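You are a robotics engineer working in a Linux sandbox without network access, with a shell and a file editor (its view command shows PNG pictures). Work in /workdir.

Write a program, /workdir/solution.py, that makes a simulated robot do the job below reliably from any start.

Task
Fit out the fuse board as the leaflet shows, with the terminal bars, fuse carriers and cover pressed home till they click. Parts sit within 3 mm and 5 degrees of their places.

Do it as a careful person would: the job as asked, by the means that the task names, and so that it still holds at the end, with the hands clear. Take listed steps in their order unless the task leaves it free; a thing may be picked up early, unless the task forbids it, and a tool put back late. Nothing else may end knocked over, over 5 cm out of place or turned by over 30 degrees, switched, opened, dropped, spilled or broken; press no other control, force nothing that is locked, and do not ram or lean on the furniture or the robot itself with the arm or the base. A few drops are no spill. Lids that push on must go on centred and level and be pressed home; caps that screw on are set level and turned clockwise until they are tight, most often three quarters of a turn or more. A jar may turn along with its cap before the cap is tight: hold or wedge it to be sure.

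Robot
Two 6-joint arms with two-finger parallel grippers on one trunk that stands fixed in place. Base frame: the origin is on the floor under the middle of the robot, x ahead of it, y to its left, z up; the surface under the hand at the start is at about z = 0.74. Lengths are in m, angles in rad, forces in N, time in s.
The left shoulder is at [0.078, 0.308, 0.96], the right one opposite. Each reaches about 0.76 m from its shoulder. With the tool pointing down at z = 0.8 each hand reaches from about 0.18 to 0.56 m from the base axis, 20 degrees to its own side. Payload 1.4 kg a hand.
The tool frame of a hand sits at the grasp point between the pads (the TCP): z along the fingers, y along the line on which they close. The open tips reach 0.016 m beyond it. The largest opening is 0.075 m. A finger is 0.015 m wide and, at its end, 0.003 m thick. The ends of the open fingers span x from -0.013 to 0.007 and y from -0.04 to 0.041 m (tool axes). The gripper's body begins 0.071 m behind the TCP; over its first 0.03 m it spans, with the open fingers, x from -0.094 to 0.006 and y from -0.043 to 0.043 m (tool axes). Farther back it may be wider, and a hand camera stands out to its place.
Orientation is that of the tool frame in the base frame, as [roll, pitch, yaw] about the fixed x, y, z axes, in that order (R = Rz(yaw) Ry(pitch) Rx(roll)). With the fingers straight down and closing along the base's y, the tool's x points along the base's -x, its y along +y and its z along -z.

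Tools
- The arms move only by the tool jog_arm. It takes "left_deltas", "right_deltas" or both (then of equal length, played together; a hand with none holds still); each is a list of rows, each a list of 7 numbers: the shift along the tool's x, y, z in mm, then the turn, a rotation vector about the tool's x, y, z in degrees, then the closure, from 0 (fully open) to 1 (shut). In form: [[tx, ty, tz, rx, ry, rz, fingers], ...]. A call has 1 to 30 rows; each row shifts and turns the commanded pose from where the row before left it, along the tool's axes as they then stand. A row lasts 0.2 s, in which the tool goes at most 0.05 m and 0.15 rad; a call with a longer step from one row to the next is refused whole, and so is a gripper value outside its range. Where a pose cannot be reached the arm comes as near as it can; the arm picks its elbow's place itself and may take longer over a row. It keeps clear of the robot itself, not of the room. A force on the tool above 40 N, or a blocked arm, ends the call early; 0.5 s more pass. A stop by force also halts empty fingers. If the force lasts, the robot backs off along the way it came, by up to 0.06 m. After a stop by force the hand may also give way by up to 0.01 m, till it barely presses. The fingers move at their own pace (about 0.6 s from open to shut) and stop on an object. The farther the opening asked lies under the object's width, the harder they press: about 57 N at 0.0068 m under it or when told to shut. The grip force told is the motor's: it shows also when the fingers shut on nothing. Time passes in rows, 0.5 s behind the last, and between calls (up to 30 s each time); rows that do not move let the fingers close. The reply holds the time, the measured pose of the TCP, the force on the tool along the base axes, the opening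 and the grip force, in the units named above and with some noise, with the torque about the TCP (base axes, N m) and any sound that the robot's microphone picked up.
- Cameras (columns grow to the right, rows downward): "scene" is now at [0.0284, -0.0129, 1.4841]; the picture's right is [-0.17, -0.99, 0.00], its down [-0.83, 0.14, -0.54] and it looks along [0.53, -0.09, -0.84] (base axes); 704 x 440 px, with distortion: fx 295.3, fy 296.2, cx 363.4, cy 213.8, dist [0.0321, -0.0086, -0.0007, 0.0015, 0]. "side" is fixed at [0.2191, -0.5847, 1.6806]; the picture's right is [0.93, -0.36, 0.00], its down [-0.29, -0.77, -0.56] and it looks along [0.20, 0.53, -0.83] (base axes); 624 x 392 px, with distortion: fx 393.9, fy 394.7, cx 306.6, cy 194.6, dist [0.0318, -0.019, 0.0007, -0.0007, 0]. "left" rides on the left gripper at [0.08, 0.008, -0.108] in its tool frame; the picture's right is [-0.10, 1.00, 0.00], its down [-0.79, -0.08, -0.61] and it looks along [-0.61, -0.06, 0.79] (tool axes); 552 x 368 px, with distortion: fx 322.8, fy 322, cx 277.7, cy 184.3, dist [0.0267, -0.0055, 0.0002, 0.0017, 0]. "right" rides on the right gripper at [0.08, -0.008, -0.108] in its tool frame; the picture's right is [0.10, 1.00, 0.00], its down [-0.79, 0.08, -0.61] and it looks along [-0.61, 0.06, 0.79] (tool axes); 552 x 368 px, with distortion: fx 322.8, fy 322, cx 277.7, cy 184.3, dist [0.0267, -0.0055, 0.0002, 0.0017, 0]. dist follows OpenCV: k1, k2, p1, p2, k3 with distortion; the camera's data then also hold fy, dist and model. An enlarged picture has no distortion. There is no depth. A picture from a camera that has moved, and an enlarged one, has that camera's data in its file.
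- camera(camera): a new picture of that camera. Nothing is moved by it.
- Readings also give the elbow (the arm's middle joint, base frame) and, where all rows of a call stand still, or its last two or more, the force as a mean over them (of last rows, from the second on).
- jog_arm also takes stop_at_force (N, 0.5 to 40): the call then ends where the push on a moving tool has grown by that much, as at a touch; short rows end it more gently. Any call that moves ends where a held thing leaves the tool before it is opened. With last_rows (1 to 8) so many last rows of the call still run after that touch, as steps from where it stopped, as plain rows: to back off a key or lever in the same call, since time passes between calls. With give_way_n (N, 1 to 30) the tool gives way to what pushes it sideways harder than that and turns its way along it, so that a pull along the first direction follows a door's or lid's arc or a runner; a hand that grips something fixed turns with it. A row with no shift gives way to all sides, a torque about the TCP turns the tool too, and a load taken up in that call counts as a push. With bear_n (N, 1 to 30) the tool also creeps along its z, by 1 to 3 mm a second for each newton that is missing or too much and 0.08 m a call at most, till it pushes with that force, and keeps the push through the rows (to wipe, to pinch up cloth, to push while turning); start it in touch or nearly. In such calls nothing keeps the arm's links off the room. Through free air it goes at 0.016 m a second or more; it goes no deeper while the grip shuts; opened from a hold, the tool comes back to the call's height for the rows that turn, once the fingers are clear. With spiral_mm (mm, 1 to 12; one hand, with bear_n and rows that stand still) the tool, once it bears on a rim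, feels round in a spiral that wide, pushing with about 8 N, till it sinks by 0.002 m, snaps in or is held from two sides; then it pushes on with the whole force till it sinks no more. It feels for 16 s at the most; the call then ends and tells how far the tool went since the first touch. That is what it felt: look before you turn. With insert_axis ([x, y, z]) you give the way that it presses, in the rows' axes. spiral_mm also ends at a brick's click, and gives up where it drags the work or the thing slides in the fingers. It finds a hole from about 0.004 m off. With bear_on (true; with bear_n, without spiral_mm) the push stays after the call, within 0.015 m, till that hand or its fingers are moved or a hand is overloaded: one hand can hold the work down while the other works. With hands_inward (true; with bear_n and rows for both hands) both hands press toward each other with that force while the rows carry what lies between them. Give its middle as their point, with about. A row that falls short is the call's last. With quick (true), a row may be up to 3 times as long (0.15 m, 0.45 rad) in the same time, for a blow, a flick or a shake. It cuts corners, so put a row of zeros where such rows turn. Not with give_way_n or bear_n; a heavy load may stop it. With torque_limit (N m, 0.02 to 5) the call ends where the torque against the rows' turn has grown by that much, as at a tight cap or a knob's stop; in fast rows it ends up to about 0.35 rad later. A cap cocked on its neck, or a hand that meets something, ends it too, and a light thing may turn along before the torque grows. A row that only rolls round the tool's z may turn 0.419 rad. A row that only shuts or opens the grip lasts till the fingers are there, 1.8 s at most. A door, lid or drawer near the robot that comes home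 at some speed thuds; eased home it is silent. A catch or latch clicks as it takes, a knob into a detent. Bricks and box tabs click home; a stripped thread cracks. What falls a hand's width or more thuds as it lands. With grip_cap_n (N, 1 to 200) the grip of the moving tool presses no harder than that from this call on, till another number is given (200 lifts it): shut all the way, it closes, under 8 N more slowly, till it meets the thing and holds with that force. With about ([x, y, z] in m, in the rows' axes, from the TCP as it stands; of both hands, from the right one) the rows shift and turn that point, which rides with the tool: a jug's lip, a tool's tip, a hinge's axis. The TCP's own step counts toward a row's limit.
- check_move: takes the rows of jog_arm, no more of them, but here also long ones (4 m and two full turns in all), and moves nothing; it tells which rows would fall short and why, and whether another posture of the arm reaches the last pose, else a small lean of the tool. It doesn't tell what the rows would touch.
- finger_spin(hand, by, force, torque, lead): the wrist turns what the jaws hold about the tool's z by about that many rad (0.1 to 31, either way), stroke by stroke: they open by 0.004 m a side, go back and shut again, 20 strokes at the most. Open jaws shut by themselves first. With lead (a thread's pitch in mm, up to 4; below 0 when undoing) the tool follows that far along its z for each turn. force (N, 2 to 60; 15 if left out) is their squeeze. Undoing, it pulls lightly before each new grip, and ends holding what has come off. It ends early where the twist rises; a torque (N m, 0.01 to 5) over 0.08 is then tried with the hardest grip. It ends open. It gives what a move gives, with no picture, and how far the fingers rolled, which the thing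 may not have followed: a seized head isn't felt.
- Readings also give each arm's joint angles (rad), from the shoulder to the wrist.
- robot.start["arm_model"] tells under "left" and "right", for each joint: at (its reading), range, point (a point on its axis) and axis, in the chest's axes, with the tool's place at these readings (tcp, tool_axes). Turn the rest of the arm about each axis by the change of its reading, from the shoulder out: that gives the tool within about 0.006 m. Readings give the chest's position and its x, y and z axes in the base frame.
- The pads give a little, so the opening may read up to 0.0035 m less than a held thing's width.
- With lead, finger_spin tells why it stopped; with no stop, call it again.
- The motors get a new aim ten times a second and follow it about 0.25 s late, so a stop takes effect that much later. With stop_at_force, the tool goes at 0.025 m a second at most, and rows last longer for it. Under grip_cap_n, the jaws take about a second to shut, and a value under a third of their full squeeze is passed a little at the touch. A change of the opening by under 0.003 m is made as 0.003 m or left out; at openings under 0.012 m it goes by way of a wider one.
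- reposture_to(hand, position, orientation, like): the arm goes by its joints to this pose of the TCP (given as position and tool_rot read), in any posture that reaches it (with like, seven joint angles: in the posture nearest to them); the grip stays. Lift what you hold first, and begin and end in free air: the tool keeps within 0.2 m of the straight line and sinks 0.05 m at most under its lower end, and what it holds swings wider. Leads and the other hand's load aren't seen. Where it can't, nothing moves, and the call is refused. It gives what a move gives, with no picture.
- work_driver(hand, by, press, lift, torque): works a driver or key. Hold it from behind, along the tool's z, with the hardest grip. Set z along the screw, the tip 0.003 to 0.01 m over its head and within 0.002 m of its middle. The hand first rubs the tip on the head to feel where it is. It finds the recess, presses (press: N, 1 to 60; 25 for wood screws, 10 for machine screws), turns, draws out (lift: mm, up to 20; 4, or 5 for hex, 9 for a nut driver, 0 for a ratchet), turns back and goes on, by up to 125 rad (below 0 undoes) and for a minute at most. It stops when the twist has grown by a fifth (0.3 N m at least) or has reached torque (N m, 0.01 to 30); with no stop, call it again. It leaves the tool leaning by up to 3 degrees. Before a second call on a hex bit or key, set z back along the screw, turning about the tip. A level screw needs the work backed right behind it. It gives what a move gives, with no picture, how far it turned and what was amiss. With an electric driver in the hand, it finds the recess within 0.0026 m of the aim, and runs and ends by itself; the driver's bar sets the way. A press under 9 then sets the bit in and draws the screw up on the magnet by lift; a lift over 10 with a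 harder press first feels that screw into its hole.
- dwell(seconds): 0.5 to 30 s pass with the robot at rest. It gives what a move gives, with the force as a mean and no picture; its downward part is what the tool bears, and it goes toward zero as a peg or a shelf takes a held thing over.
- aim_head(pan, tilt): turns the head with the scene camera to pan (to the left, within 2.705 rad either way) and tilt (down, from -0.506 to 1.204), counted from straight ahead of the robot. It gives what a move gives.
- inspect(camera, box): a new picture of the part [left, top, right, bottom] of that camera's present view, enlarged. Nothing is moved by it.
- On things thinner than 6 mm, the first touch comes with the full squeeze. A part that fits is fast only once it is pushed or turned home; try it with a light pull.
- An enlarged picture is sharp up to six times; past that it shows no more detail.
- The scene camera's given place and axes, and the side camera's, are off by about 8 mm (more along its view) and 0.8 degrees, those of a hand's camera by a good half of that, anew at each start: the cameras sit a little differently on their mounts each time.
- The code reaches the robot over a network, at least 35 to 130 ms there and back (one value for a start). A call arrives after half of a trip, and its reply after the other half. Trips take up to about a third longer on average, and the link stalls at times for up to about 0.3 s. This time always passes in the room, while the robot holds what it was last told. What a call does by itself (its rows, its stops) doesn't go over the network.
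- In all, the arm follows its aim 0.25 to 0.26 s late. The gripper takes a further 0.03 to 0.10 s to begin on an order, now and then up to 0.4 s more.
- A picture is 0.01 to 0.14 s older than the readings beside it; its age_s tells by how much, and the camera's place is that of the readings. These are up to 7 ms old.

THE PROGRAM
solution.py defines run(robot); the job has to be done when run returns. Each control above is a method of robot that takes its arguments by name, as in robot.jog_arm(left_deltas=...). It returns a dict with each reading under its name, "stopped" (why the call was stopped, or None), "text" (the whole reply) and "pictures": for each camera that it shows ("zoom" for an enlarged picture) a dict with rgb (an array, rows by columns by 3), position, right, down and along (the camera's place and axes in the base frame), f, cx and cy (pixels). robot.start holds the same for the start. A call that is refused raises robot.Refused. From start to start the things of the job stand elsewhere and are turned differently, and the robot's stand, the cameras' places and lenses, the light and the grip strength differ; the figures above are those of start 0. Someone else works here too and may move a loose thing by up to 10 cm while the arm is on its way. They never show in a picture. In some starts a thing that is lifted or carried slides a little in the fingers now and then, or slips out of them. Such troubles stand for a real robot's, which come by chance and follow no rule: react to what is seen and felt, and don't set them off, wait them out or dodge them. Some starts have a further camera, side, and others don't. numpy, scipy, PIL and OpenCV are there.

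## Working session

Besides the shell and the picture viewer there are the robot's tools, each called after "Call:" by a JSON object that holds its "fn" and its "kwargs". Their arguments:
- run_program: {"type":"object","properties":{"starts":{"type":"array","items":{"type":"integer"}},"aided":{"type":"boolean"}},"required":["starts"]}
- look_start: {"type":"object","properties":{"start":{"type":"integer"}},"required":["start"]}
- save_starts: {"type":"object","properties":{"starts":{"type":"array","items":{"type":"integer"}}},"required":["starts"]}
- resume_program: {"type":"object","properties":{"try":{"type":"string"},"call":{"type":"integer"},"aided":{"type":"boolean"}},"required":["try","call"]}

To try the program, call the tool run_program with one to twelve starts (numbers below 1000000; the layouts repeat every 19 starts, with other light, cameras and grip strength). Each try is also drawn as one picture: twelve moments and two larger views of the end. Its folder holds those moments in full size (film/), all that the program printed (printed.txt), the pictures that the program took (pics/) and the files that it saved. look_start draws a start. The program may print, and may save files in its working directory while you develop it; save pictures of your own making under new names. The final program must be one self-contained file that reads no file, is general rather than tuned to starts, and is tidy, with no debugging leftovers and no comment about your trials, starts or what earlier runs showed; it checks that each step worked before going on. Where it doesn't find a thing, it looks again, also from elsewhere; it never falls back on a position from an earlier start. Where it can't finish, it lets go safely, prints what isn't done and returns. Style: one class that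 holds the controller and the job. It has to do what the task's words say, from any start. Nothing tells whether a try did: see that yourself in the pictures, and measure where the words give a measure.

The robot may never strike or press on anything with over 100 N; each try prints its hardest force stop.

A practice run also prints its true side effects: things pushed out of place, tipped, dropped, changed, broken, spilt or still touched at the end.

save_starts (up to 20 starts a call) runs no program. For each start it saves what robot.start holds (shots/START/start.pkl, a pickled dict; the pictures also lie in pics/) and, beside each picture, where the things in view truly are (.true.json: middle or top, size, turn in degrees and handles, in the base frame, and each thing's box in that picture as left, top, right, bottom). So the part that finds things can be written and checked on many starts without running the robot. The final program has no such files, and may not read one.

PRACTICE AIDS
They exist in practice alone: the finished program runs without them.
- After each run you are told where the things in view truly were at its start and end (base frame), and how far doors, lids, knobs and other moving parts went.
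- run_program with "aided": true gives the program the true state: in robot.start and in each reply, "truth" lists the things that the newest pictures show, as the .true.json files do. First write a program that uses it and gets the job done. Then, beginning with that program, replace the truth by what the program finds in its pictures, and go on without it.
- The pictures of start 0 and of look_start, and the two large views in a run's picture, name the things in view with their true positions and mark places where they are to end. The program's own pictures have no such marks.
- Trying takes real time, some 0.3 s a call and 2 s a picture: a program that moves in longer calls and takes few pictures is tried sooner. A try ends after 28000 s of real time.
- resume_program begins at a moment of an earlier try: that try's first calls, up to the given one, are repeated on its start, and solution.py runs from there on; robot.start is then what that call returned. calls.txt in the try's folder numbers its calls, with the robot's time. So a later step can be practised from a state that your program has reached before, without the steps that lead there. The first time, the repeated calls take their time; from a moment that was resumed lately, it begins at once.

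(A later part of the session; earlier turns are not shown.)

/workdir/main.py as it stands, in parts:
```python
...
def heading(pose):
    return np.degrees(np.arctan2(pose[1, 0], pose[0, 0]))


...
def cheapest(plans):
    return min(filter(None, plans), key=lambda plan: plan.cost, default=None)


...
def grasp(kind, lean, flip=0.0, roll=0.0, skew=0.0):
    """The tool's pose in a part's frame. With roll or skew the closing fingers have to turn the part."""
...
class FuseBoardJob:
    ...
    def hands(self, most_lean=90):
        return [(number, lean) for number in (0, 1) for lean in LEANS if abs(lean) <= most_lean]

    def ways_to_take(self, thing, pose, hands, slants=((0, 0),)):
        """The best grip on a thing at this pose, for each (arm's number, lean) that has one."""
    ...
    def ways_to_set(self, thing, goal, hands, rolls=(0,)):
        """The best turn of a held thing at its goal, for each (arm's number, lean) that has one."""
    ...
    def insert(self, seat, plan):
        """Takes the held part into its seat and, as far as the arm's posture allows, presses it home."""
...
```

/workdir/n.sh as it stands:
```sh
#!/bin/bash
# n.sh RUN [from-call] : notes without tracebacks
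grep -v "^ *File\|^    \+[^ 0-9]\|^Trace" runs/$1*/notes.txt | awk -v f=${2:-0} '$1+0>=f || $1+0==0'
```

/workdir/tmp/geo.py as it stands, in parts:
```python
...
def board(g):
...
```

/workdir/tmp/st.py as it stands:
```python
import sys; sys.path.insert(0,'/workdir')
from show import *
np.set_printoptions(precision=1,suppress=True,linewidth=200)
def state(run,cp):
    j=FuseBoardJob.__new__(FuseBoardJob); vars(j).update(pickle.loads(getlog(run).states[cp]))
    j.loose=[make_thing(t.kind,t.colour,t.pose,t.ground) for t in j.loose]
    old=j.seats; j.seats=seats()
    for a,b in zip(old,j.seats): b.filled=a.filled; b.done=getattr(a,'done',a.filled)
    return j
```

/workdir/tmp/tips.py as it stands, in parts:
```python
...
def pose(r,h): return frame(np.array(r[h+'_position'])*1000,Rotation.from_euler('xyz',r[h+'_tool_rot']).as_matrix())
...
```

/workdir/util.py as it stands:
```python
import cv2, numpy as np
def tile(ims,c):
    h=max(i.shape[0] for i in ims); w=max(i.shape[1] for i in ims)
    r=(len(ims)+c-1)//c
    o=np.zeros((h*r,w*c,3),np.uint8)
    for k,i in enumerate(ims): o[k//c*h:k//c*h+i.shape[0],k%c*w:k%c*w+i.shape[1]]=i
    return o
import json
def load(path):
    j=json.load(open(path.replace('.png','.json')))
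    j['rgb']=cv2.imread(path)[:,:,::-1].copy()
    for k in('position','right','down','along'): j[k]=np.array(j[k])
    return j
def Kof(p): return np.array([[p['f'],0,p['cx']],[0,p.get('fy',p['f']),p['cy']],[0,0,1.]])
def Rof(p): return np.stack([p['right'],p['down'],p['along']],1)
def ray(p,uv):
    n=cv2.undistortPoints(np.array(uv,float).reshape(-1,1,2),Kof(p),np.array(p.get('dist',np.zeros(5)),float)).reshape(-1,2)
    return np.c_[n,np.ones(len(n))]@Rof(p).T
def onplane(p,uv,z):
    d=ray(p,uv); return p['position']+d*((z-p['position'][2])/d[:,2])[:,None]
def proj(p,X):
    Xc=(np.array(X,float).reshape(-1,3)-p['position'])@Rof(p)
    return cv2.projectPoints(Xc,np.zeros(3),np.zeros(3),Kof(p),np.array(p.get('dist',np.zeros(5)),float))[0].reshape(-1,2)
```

```bash
cd /workdir && ./n.sh 024 | grep -v settle | cut -c1-200 | head -230
```

```text
 350   652 checkpoint
 350   652 == green carrier of way 1 right 48 34.00 29.22
 356   667 loose 0.77 0.57 [-1.4 0.3 -2.1 0.1 -0.0 3.0]
 358   670 loose 0.70 0.75 [-1.7 -0.5 -0.3 0.0 -0.1 0.6]
 360   675 gripped [-0.2 -0.0 0.9] 19.00
 362   677 held 0.54 0.75 [0.1 2.0 1.1 -1.6 -0.1 0.1]
 367   688 held 0.75 0.89 [0.0 0.2 -0.5 -0.9 0.0 0.0]
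 367   688 board 0.87 0.75 [-0.7 -0.1 -0.5 -0.2 0.4 -0.1] [0.1 0.1 0.2 0.1 0.1 0.1]
 372   697 held 0.73 1.00 [-0.0 0.0 0.0 0.0 -0.0 -0.0]
 372   697 board 0.86 0.71 [-0.7 -0.5 0.3 -0.1 0.2 -0.2] [0.1 0.1 0.2 0.1 0.1 0.1]
 372   697 off [-0.0 0.3 22.0 -0.3 -0.2 0.3]
 374   704 bear 4 [-3.5 -3.4 4.1] [1.3 -0.4 8.5] [0.5 -0.3 -0.2] False
 375   706 bear 12 [2.9 3.9 12.3] [-1.9 1.7 -0.5] [0.2 0.1 -0.3] False
 376   708 TEXT stopped in row 7 (right hand): the arm was blocked; the commanded pose is now the measured one
 377   709 bear 19 [-1.7 -4.7 1.1] [0.9 0.6 -0.3] [0.4 -0.7 0.3] False
 378   714 TEXT stopped in row 19 (right hand): the arm was blocked; the commanded pose is now the measured one
 379   715 bear 24 [4.5 6.3 1.2] [1.3 0.7 -0.1] [0.1 -0.7 0.5] False
 380   719 TEXT heard: snap / stopped in row 21 (right hand): the arm was blocked; the commanded pose is now the measured one
 381   720 bear 29 [-3.7 -4.8 -0.4] [1.6 -0.4 -0.6] [-0.8 -0.3 2.3] True
 383   721 eased [1.6 0.2 -1.1]
 386   726 checkpoint
 386   726 == red carrier of way 2 right 40 34.00 29.31
 389   732 loose 0.65 0.72 [-2.0 4.2 -5.4 0.3 -0.1 -2.6]
 391   735 loose 0.58 0.52 [0.2 -0.5 1.3 -0.0 -0.0 -0.1]
 393   740 gripped [-0.2 0.4 1.0] 19.00
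 395   743 held 0.56 0.33 [-0.1 0.3 1.1 0.8 0.0 -0.1]
 395   743 MISHAP the red carrier does not lie well in the hand
 401   754 bear 2 [-3.0 0.6 5.2] [0.1 -0.7 0.3] [0.0 -0.3 -0.1] True
 402   755 eased [0.1 -0.1 0.8]
 410   767 survey 8 of 8
 411   774 checkpoint
 411   774 == red carrier of way 2 right 40 34.00 29.31
 414   782 loose 0.66 0.82 [-1.7 -5.0 -2.3 0.1 -0.1 4.8]
 416   784 loose 0.63 0.84 [-1.5 -0.2 0.1 0.1 -0.0 -0.5]
 418   789 gripped [-0.9 0.8 1.5] 19.00
 420   792 held 0.79 0.94 [0.1 -1.4 1.1 -2.4 -0.0 0.1]
 424   801 held 0.73 0.72 [-0.0 -0.3 -0.1 -0.7 -0.0 -0.0]
 424   801 board 0.85 0.71 [0.3 1.1 -0.8 -0.3 0.0 -0.1] [0.1 0.1 0.2 0.1 0.1 0.1]
 428   808 held 0.74 0.76 [-0.1 -0.7 0.2 -0.3 0.0 -0.0]
 428   808 board 0.87 0.75 [-0.2 -0.9 0.2 -0.1 0.0 -0.0] [0.1 0.1 0.2 0.1 0.1 0.1]
 428   808 off [0.3 -0.8 24.7 -0.4 -0.0 0.2]
 430   815 bear 4 [-0.5 0.4 6.3] [-0.3 -0.2 7.8] [0.2 -0.0 -0.3] False
 431   817 bear 12 [-4.1 -4.0 11.4] [-2.0 0.1 -0.8] [0.2 0.6 -0.4] False
 432   819 TEXT stopped in row 7 (right hand): the arm was blocked; the commanded pose is now the measured one
 433   820 bear 19 [-1.3 -1.4 0.1] [0.3 0.3 0.1] [0.5 -0.2 0.2] False
 434   824 TEXT stopped in row 18 (right hand): the arm was blocked; the commanded pose is now the measured one
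 435   825 bear 24 [7.1 7.4 1.8] [0.9 -0.3 0.3] [0.0 -0.2 0.7] False
 436   830 TEXT stopped in row 21 (right hand): the arm was blocked; the commanded pose is now the measured one
 437   831 bear 29 [-6.1 -6.9 0.5] [1.5 -1.2 -0.9] [-0.3 -0.2 0.9] False
 439   831 eased [0.3 0.5 -0.6]
 442   836 checkpoint
 442   836 == white carrier of way 3 right 35 34.00 21.78
 445   844 loose 0.73 0.80 [-2.7 -2.1 -1.2 0.1 0.1 -0.4]
 447   846 loose 0.75 0.76 [0.3 -0.4 0.2 0.0 -0.0 -1.4]
 449   851 gripped [0.8 0.1 1.9] 19.00
 451   854 held 0.71 0.85 [-0.6 -1.0 -0.0 -1.9 -0.0 -0.4]
 455   863 held 0.82 0.79 [0.1 -0.2 -0.8 -0.1 -0.0 0.1]
 455   863 board 0.87 0.67 [0.1 0.0 -0.4 -0.1 -0.1 0.0] [0.1 0.1 0.2 0.1 0.1 0.1]
 457   866 held 0.79 0.86 [-0.0 0.0 -0.1 -0.4 0.0 -0.0]
 457   866 board 0.88 0.67 [0.3 0.4 -0.1 -0.0 -0.2 -0.0] [0.1 0.1 0.1 0.1 0.1 0.1]
 457   866 off [-0.2 -0.8 22.7 -0.3 -0.0 0.1]
 459   872 bear 4 [1.2 0.3 5.1] [1.2 0.7 5.4] [-0.2 -0.7 0.1] False
 460   874 bear 12 [-3.1 -2.2 10.9] [-0.2 0.4 -2.0] [-0.2 -0.0 0.1] False
 461   877 TEXT stopped in row 7 (right hand): the arm was blocked; the commanded pose is now the measured one
 462   878 bear 19 [4.3 4.7 -0.1] [3.6 -0.4 -0.8] [0.0 -0.7 0.8] False
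 463   882 TEXT stopped in row 17 (right hand): the arm was blocked; the commanded pose is now the measured one
 464   883 bear 24 [-5.3 -4.8 0.0] [2.1 1.3 -1.8] [-0.5 -0.5 0.6] False
 465   887 TEXT heard: snap / stopped in row 20 (right hand): the arm was blocked; the commanded pose is now the measured one
 466   888 bear 29 [-2.1 -0.8 0.6] [3.3 0.2 -1.7] [-0.6 -0.7 1.1] True
 468   889 eased [2.2 1.1 -1.7]
 471   894 checkpoint
 471   894 == blue carrier of way 4 right 30 34.00 19.28
 474   902 loose 0.83 0.96 [-2.3 -3.3 -2.4 0.1 -0.1 3.9]
 476   904 loose 0.82 1.00 [0.5 -1.4 -0.3 0.1 0.0 -1.1]
 478   909 gripped [0.8 -0.8 1.4] 19.00
 480   912 held 0.74 1.00 [-0.2 -0.6 0.5 -1.3 -0.1 -0.0]
 484   922 held 0.83 0.71 [-0.3 -0.5 0.2 -0.3 -0.1 -0.1]
 484   922 board 0.87 0.70 [-0.2 -0.6 0.8 0.1 -0.1 0.2] [0.1 0.1 0.1 0.1 0.1 0.0]
 488   928 held 0.80 0.86 [0.0 0.1 -0.1 -0.2 -0.1 0.0]
 488   928 board 0.87 0.65 [0.1 -0.0 0.3 0.1 -0.2 0.0] [0.1 0.1 0.1 0.1 0.1 0.0]
 488   928 off [0.6 0.4 22.0 -0.0 -0.1 -0.1]
 490   935 bear 4 [-0.4 -0.5 5.6] [3.2 1.1 6.2] [-0.1 -0.9 0.4] False
 491   937 bear 12 [-0.7 -0.6 12.0] [2.6 0.2 -2.2] [0.0 -0.4 0.4] False
 492   939 bear 19 [2.4 2.1 16.7] [0.3 -0.4 -8.4] [0.1 0.2 -0.0] False
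 493   941 TEXT stopped in row 5 (right hand): the arm was blocked; the commanded pose is now the measured one
 494   942 bear 24 [-2.0 -0.7 0.0] [4.6 0.7 -3.4] [-0.0 -0.9 0.4] False
 495   946 TEXT heard: snap / stopped in row 18 (right hand): the arm was blocked; the commanded pose is now the measured one
 496   946 bear 29 [7.7 7.2 0.9] [4.7 0.7 -3.1] [-0.2 -1.0 0.8] True
 498   947 eased [4.2 0.8 -3.1]
 501   952 checkpoint
 501   952 == red carrier of way 5 right 25 34.00 16.78
 505   959 loose 0.66 0.62 [-3.3 -2.7 -2.5 0.1 0.0 -0.7]
 507   961 loose 0.64 0.79 [-0.4 -0.5 0.0 0.0 -0.0 -1.2]
 510   968 gripped [0.1 -1.0 -0.1] 19.00
 512   971 held 0.52 0.93 [-0.3 0.1 0.2 -2.8 -0.1 -0.2]
 516   980 held 0.83 1.00 [-0.2 -0.4 0.0 -0.2 -0.1 -0.1]
 516   980 board 0.89 0.65 [-0.1 0.1 -0.3 0.1 -0.2 0.1] [0.1 0.1 0.2 0.1 0.1 0.0]
 519   985 held 0.81 0.96 [0.1 0.1 -0.0 0.2 -0.0 0.1]
 519   985 board 0.86 0.62 [0.2 -0.4 0.5 0.1 -0.1 0.1] [0.1 0.1 0.2 0.1 0.1 0.0]
 519   985 off [-0.2 0.6 23.4 0.4 0.0 0.0]
 521   992 bear 4 [1.6 1.4 6.4] [1.6 0.3 5.6] [-0.2 -0.6 0.0] False
 522   994 bear 12 [3.1 1.3 13.2] [0.5 0.8 -1.4] [-0.0 -0.0 0.1] False
 523   995 bear 19 [-1.1 -0.7 17.4] [-0.9 -1.0 -7.2] [0.2 0.6 0.1] False
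 524   997 bear 24 [-0.3 -0.9 23.5] [-3.1 -1.8 -10.3] [0.4 1.1 -0.1] False
 525   999 TEXT stopped in row 5 (right hand): the arm was blocked; the commanded pose is now the measured one
 526   999 bear 29 [0.5 0.8 0.2] [2.8 0.8 -2.2] [-0.1 -0.6 0.4] False
 528  1000 eased [2.9 0.3 -2.3]
 531  1005 checkpoint
 531  1005 == yellow carrier of way 6 right 20 34.00 14.11
 535  1011 loose 0.72 0.75 [-3.6 -1.2 -2.1 0.1 -0.0 1.0]
 537  1013 loose 0.70 0.72 [0.5 -0.8 0.3 0.0 -0.0 0.0]
 539  1018 gripped [0.6 0.4 1.8] 19.00
 541  1021 held 0.59 0.97 [-0.1 0.1 -0.5 -2.5 -0.1 0.0]
 545  1029 held 0.79 1.00 [-0.3 -0.5 0.3 -0.6 -0.1 -0.1]
 545  1029 board 0.82 0.59 [0.3 -0.2 0.4 0.2 0.1 0.2] [0.1 0.1 0.2 0.1 0.1 0.0]
 547  1032 held 0.78 1.00 [-0.0 -0.1 0.0 0.1 -0.0 0.0]
 547  1032 board 0.84 0.59 [-0.4 0.3 -0.4 0.1 -0.2 0.1] [0.1 0.1 0.2 0.1 0.1 0.0]
 547  1032 off [0.2 -0.4 20.8 -0.2 -0.1 -0.0]
 549  1039 bear 4 [-3.1 -1.6 4.5] [1.2 0.2 5.8] [-0.2 -0.3 0.3] False
 550  1041 bear 12 [4.0 1.1 12.1] [0.8 0.1 -1.4] [-0.0 0.0 0.3] False
 551  1043 bear 19 [-3.3 -1.1 18.6] [-1.3 0.4 -6.5] [0.2 0.7 0.1] False
 552  1044 bear 24 [-0.9 -0.4 23.1] [-3.0 -1.7 -9.3] [0.4 1.2 0.1] False
 553  1046 TEXT stopped in row 5 (right hand): the arm was blocked; the commanded pose is now the measured one
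 554  1047 bear 29 [-9.6 -6.9 -0.4] [2.4 0.8 -2.5] [0.0 -0.2 0.5] False
 556  1048 eased [2.2 0.7 -1.9]
 559  1052 checkpoint
 559  1052 == white carrier of way 7 right 20 34.00 14.11
 562  1058 loose 0.76 0.87 [-3.6 -1.0 -0.2 0.0 0.0 2.3]
 564  1060 loose 0.77 0.88 [-0.3 -0.5 0.0 0.0 0.0 -0.0]
 566  1065 gripped [0.5 -0.1 2.0] 19.00
 568  1068 held 0.43 0.97 [0.1 -2.6 0.6 -3.8 -0.0 0.1]
 572  1076 held 0.86 0.80 [0.1 -0.7 0.7 0.4 0.0 0.0]
 572  1076 board 0.83 0.64 [0.3 0.5 -0.1 0.1 -0.1 0.0] [0.1 0.1 0.2 0.1 0.1 0.0]
 574  1079 held 0.84 1.00 [-0.0 -0.1 -0.3 -0.8 0.0 -0.0]
 574  1079 board 0.85 0.64 [0.3 0.3 -0.2 0.1 -0.1 0.0] [0.1 0.1 0.2 0.1 0.1 0.0]
 574  1079 off [-0.6 0.3 24.1 -0.7 0.0 -0.2]
 576  1086 bear 4 [-0.1 -0.1 7.1] [-1.7 -0.4 7.5] [-0.2 0.1 -0.1] False
 577  1087 bear 12 [-3.5 -1.9 11.1] [-2.5 -0.8 -0.5] [0.0 0.6 -0.2] False
 578  1089 bear 19 [1.2 0.3 20.5] [-3.7 0.2 -3.2] [0.1 0.9 -0.2] False
 579  1091 bear 24 [-0.7 1.3 24.1] [-5.8 -1.9 -6.5] [0.4 1.7 -0.2] False
 580  1092 TEXT stopped in row 5 (right hand): the arm was blocked; the commanded pose is now the measured one
 581  1093 bear 29 [8.8 5.7 0.3] [0.3 -1.6 1.1] [-0.0 0.1 0.3] False
 583  1094 eased [-1.1 0.2 0.4]
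 586  1099 checkpoint
 586  1099 == blue carrier of way 8 right 15 34.00 11.04
 589  1104 loose 0.82 0.81 [-2.7 -2.3 -3.3 0.0 -0.0 3.8]
 591  1107 loose 0.82 1.00 [1.0 -1.1 -1.3 0.1 -0.0 -0.3]
 593  1112 gripped [0.5 -0.3 1.1] 19.00
 595  1115 held 0.83 1.00 [-0.5 -0.1 1.0 -0.9 -0.2 -0.3]
 599  1122 held 0.80 1.00 [0.1 0.2 -0.3 -0.0 -0.0 0.1]
 599  1122 board 0.84 0.69 [0.4 0.0 -0.0 0.2 0.1 0.2] [0.1 0.1 0.1 0.1 0.1 0.0]
 602  1127 held 0.79 0.94 [0.1 -0.0 0.0 0.4 -0.0 0.1]
 602  1127 board 0.84 0.70 [-0.0 -0.1 0.4 0.1 0.0 0.1] [0.1 0.1 0.1 0.1 0.1 0.0]
 602  1127 off [1.0 -0.2 20.7 0.0 -0.1 -0.2]
 604  1134 bear 4 [-6.2 -3.4 6.2] [0.4 0.1 10.6] [-0.1 -0.4 -0.1] False
 605  1135 bear 12 [-3.4 -2.0 14.4] [-0.2 -0.2 8.8] [-0.1 -0.3 0.1] False
 606  1137 bear 19 [2.1 0.5 23.5] [-1.1 -1.0 6.8] [-0.1 0.2 -0.1] False
 607  1138 bear 24 [-0.3 -0.1 28.0] [-2.4 -1.1 4.8] [-0.1 0.5 -0.2] False
 608  1140 TEXT stopped in row 4 (right hand): the arm was blocked; the commanded pose is now the measured one
 609  1140 bear 29 [6.2 3.7 1.6] [1.5 -1.4 12.2] [-0.6 -0.5 0.5] False
 611  1141 eased [1.0 0.1 11.4]
 615  1148 checkpoint
 615  1148 == push red carrier of way 2 left [0.0 -30.0 0.0] 20.03
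 621  1166 board 0.84 0.42 [0.4 -1.0 -1.9 -0.1 0.0 -0.1] [0.2 0.2 0.2 0.1 0.1 0.1]
 628  1180 bear 4 [-2.3 0.7 2.9] [-1.3 1.5 -2.8] [-0.1 0.6 -0.1] False
 629  1182 TEXT heard: snap
 629  1182 bear 12 [-2.3 0.3 11.9] [-2.4 0.8 -5.0] [-0.2 1.0 0.0] True
 632  1187 checkpoint
 632  1187 == push red carrier of way 5 left [0.0 -30.0 0.0] 18.56
 634  1189 board 0.79 0.43 [-0.3 -1.4 -0.7 -0.1 0.0 -0.1] [0.2 0.2 0.2 0.1 0.1 0.1]
 639  1200 bear 4 [1.5 -2.6 4.7] [2.1 0.3 -2.0] [0.1 0.1 -0.4] False
 640  1202 TEXT heard: snap
 640  1202 bear 12 [-0.2 0.6 12.0] [1.6 -0.7 -5.2] [0.2 0.1 -0.3] True
 643  1207 checkpoint
 643  1207 == push yellow carrier of way 6 right [0.0 -25.0 0.0] 18.51
 650  1227 board 0.80 0.52 [-0.0 0.1 -0.1 0.0 0.1 -0.1] [0.1 0.1 0.2 0.1 0.1 0.1]
 654  1235 bear 4 [3.2 2.3 3.5] [0.4 -0.8 -1.2] [0.0 0.1 0.0] False
 655  1237 TEXT heard: snap
 655  1237 bear 12 [-2.6 -2.3 10.7] [-0.0 -0.6 -4.3] [0.2 0.2 -0.1] True
 658  1242 checkpoint
 658  1242 == push white carrier of way 7 right [0.0 -20.0 0.0] 19.03
 660  1244 board 0.80 0.63 [0.1 1.5 -0.7 0.0 -0.2 -0.1] [0.2 0.1 0.1 0.1 0.1 0.0]
 664  1253 bear 4 [-1.9 -2.6 2.9] [-0.5 0.3 -1.1] [0.1 0.3 0.0] False
 665  1254 TEXT heard: snap
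 665  1254 bear 12 [-4.6 -1.8 10.4] [-0.8 0.7 -3.6] [0.1 0.4 -0.2] True
 668  1260 checkpoint
 668  1260 == push blue carrier of way 8 right [0.0 -15.0 0.0] 19.55
 670  1261 board 0.83 0.65 [0.4 0.6 -0.3 0.1 -0.1 0.0] [0.1 0.1 0.1 0.1 0.1 0.0]
 677  1275 bear 4 [1.1 3.2 8.2] [0.1 10.3 13.3] [-2.6 -1.4 -0.1] False
 678  1277 bear 12 [-1.7 1.7 13.8] [-0.1 13.8 6.6] [-3.2 -0.6 0.2] False
 679  1279 bear 20 [-1.6 1.8 20.2] [-0.9 16.3 1.9] [-3.9 0.0 0.3] False
 680  1280 TEXT stopped in row 4 (right hand): the force on the tool passed its limit at 99 N (the readings are from after the stop); the commanded pose is now the measured one
 681  1281 MISHAP the right arm was stopped: stopped in row 4 (right hand): the force on the tool passed its limit at 99 N (the readings are from after the stop); the commanded pose is now the measure
 690  1294 survey 1 of 1
 691  1297 checkpoint
 691  1297 == push blue carrier of way 8 right [0.0 -15.0 0.0] 19.55
 695  1307 board 0.78 0.63 [0.6 -1.7 2.4 0.2 0.3 0.1] [0.1 0.2 0.1 0.1 0.1 0.1]
 698  1314 bear 4 [1.8 0.5 0.8] [-7.0 -4.2 -15.1] [1.0 2.1 -0.3] False
 699  1316 bear 12 [2.5 1.9 6.4] [-11.3 -6.0 -24.1] [1.7 3.4 -0.4] False
 700  1317 bear 20 [1.7 1.3 15.6] [-12.0 -6.0 -25.7] [1.8 3.8 -0.5] False
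 701  1319 bear 27 [1.5 0.3 21.8] [-13.2 -6.5 -28.0] [1.9 4.0 -0.5] False
 702  1320 bear 33 [2.1 1.2 27.3] [-14.6 -7.6 -30.9] [2.2 4.5 -0.5] False
 704  1326 MISHAP the blue carrier of way 8 does not click
 704  1326 MISHAP the right arm cannot reach [520. -75. 889.]
 704  1326 MISHAP the right arm cannot reach [520. -75. 889.]
 704  1326 MISHAP the right arm cannot reach [520. -75. 889.]
 704  1326 MISHAP the right arm cannot reach [520. -75. 889.]
```

View /workdir/runs/024_start0/film.png

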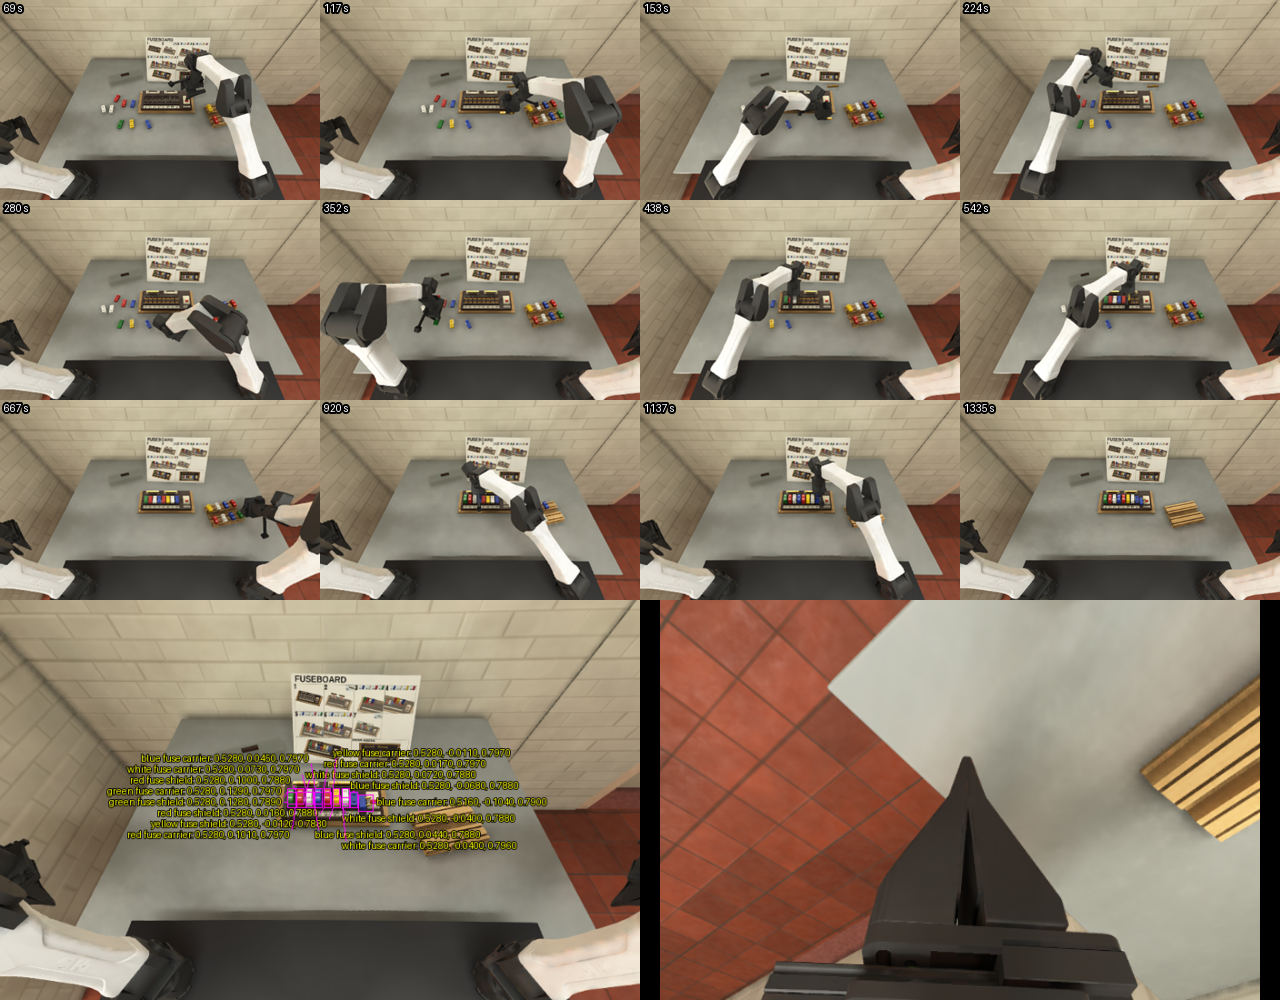

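```bash
cd /workdir && python3 - <<'EOF'
import sys; sys.path.insert(0,'tmp')
from st import *
import main; main.note=lambda *a:None
for cp in (350,411,442,471,501,531,559,586):
    j=state('024',cp)
    seat=[s for s in j.seats if not s.filled][0]
    things=[t for t in j.loose if (t.kind,t.colour)==(seat.kind,seat.colour)]
    settings=j.ways_to_set(things[0], j.board@seat.pose, j.hands(52))
    plan=cheapest(j.plan(t,j.ways_to_take(t,t.pose,settings),settings) for t in things)
    a=plan.thing.pose@plan.grip; b=j.board@seat.pose@plan.turned@grasp('carrier',plan.lean)
    print(seat.name,plan.lean,'thing',heading(plan.thing.pose).round(),'tool yaw pick',heading(a).round(),'set',heading(b).round(), plan.thing.pose[:2,3])
EOF
python3 show.py 024 574,582,602,610,670,695 3 130,60,420,300 1.5 nofit
```

```text
green carrier of way 1 48 thing 100.0 tool yaw pick -170.0 set 180.0 [ 417.4 -441.5]
red carrier of way 2 40 thing 98.0 tool yaw pick -172.0 set 180.0 [ 494.4 -423.3]
white carrier of way 3 35 thing 103.0 tool yaw pick -167.0 set 180.0 [ 472.6 -322.4]
blue carrier of way 4 30 thing 99.0 tool yaw pick -171.0 set 180.0 [ 406.1 -391.2]
red carrier of way 5 25 thing 103.0 tool yaw pick -167.0 set 180.0 [ 383.9 -289.4]
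yellow carrier of way 6 20 thing 102.0 tool yaw pick -168.0 set 180.0 [ 459.8 -271.9]
white carrier of way 7 20 thing 100.0 tool yaw pick -170.0 set 180.0 [ 394.3 -340.5]
blue carrier of way 8 15 thing 99.0 tool yaw pick -171.0 set 180.0 [ 484.3 -373.8]
```

View /workdir/tmp/a.png

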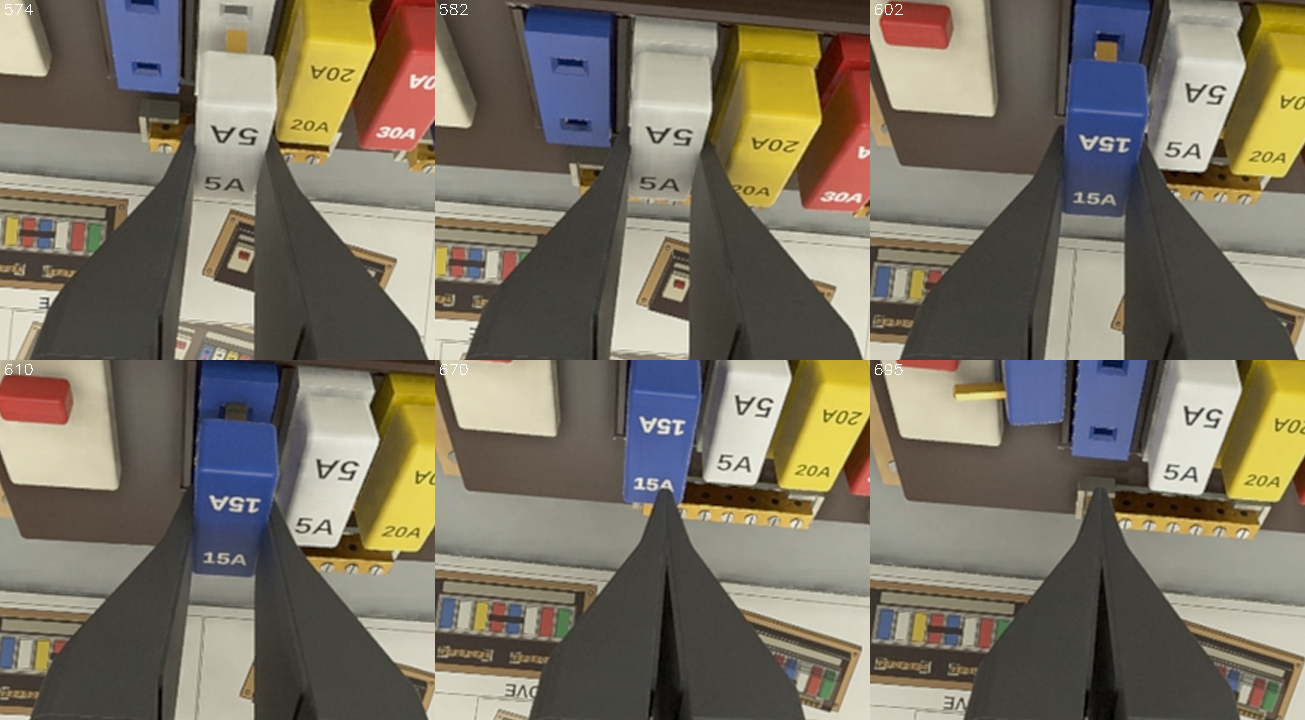

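```bash
cd /workdir && python3 show.py 024 574,582,602,610,599,695 3 205,45,325,155 3.6 nofit; ./n.sh 024 595 | head -24
```

```text
 595  1115 held 0.83 1.00 [-0.5 -0.1 1.0 -0.9 -0.2 -0.3]
 598  1122   settle [0.7 -1.2 1.3]
 599  1122 held 0.80 1.00 [0.1 0.2 -0.3 -0.0 -0.0 0.1]
 599  1122 board 0.84 0.69 [0.4 0.0 -0.0 0.2 0.1 0.2] [0.1 0.1 0.1 0.1 0.1 0.0]
 600  1125   settle [1.2 -1.1 1.4]
 601  1127   settle [-0.1 -0.8 -0.9]
 602  1127 held 0.79 0.94 [0.1 -0.0 0.0 0.4 -0.0 0.1]
 602  1127 board 0.84 0.70 [-0.0 -0.1 0.4 0.1 0.0 0.1] [0.1 0.1 0.1 0.1 0.1 0.0]
 602  1127 off [1.0 -0.2 20.7 0.0 -0.1 -0.2]
 604  1134 bear 4 [-6.2 -3.4 6.2] [0.4 0.1 10.6] [-0.1 -0.4 -0.1] False
 605  1135 bear 12 [-3.4 -2.0 14.4] [-0.2 -0.2 8.8] [-0.1 -0.3 0.1] False
 606  1137 bear 19 [2.1 0.5 23.5] [-1.1 -1.0 6.8] [-0.1 0.2 -0.1] False
 607  1138 bear 24 [-0.3 -0.1 28.0] [-2.4 -1.1 4.8] [-0.1 0.5 -0.2] False
 608  1140 TEXT stopped in row 4 (right hand): the arm was blocked; the commanded pose is now the measured one
 609  1140 bear 29 [6.2 3.7 1.6] [1.5 -1.4 12.2] [-0.6 -0.5 0.5] False
 611  1141 eased [1.0 0.1 11.4]
 615  1148 checkpoint
 615  1148 == push red carrier of way 2 left [0.0 -30.0 0.0] 20.03
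 621  1166 board 0.84 0.42 [0.4 -1.0 -1.9 -0.1 0.0 -0.1] [0.2 0.2 0.2 0.1 0.1 0.1]
 622  1169   settle [3.2 1.4 1.4]
 623  1170   settle [1.7 1.4 -0.1]
 624  1172   settle [1.4 1.3 -1.2]
 625  1174   settle [0.9 1.2 -1.6]
 626  1176   settle [-0.1 0.7 -1.6]
```

View /workdir/tmp/a.png

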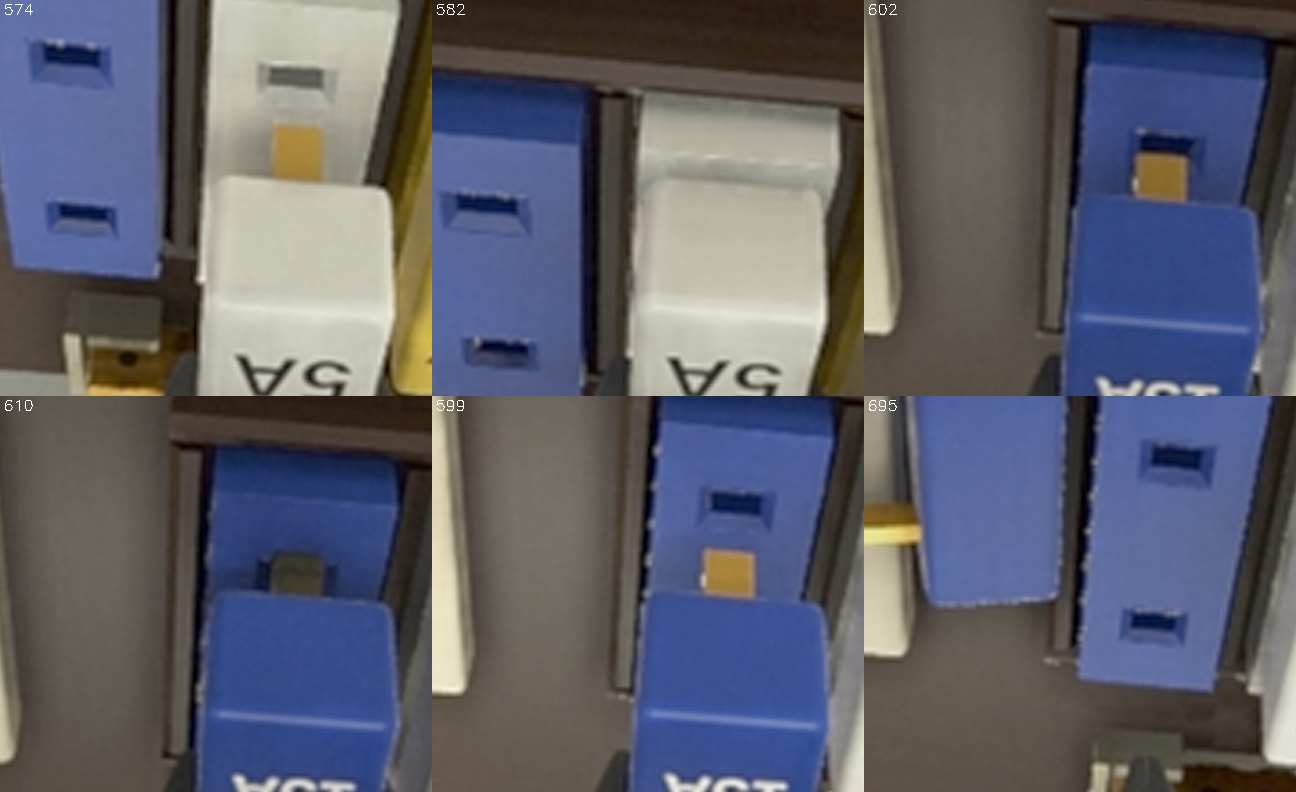

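```bash
cd /workdir && ls runs/002_start0/pics | head -30; ls pics | head
```

```text
000_left.json
000_left.png
000_right.json
000_right.png
000_scene.json
000_scene.png
000_side.json
000_side.png
001_zoom.json
001_zoom.png
002_zoom.json
002_zoom.png
003_zoom.json
003_zoom.png
004_zoom.json
004_zoom.png
005_zoom.json
005_zoom.png
006_zoom.json
006_zoom.png
007_zoom.json
007_zoom.png
008_zoom.json
008_zoom.png
009_zoom.json
009_zoom.png
```

```bash
cd /workdir && python3 - <<'EOF'
import cv2,glob
from util import tile
ims=[cv2.resize(cv2.imread(f),(440,280)) for f in sorted(glob.glob('runs/002_start0/pics/*_zoom.png'))]
cv2.imwrite('tmp/a.png',tile(ims,3))
EOF
```

```text
(no output)
```

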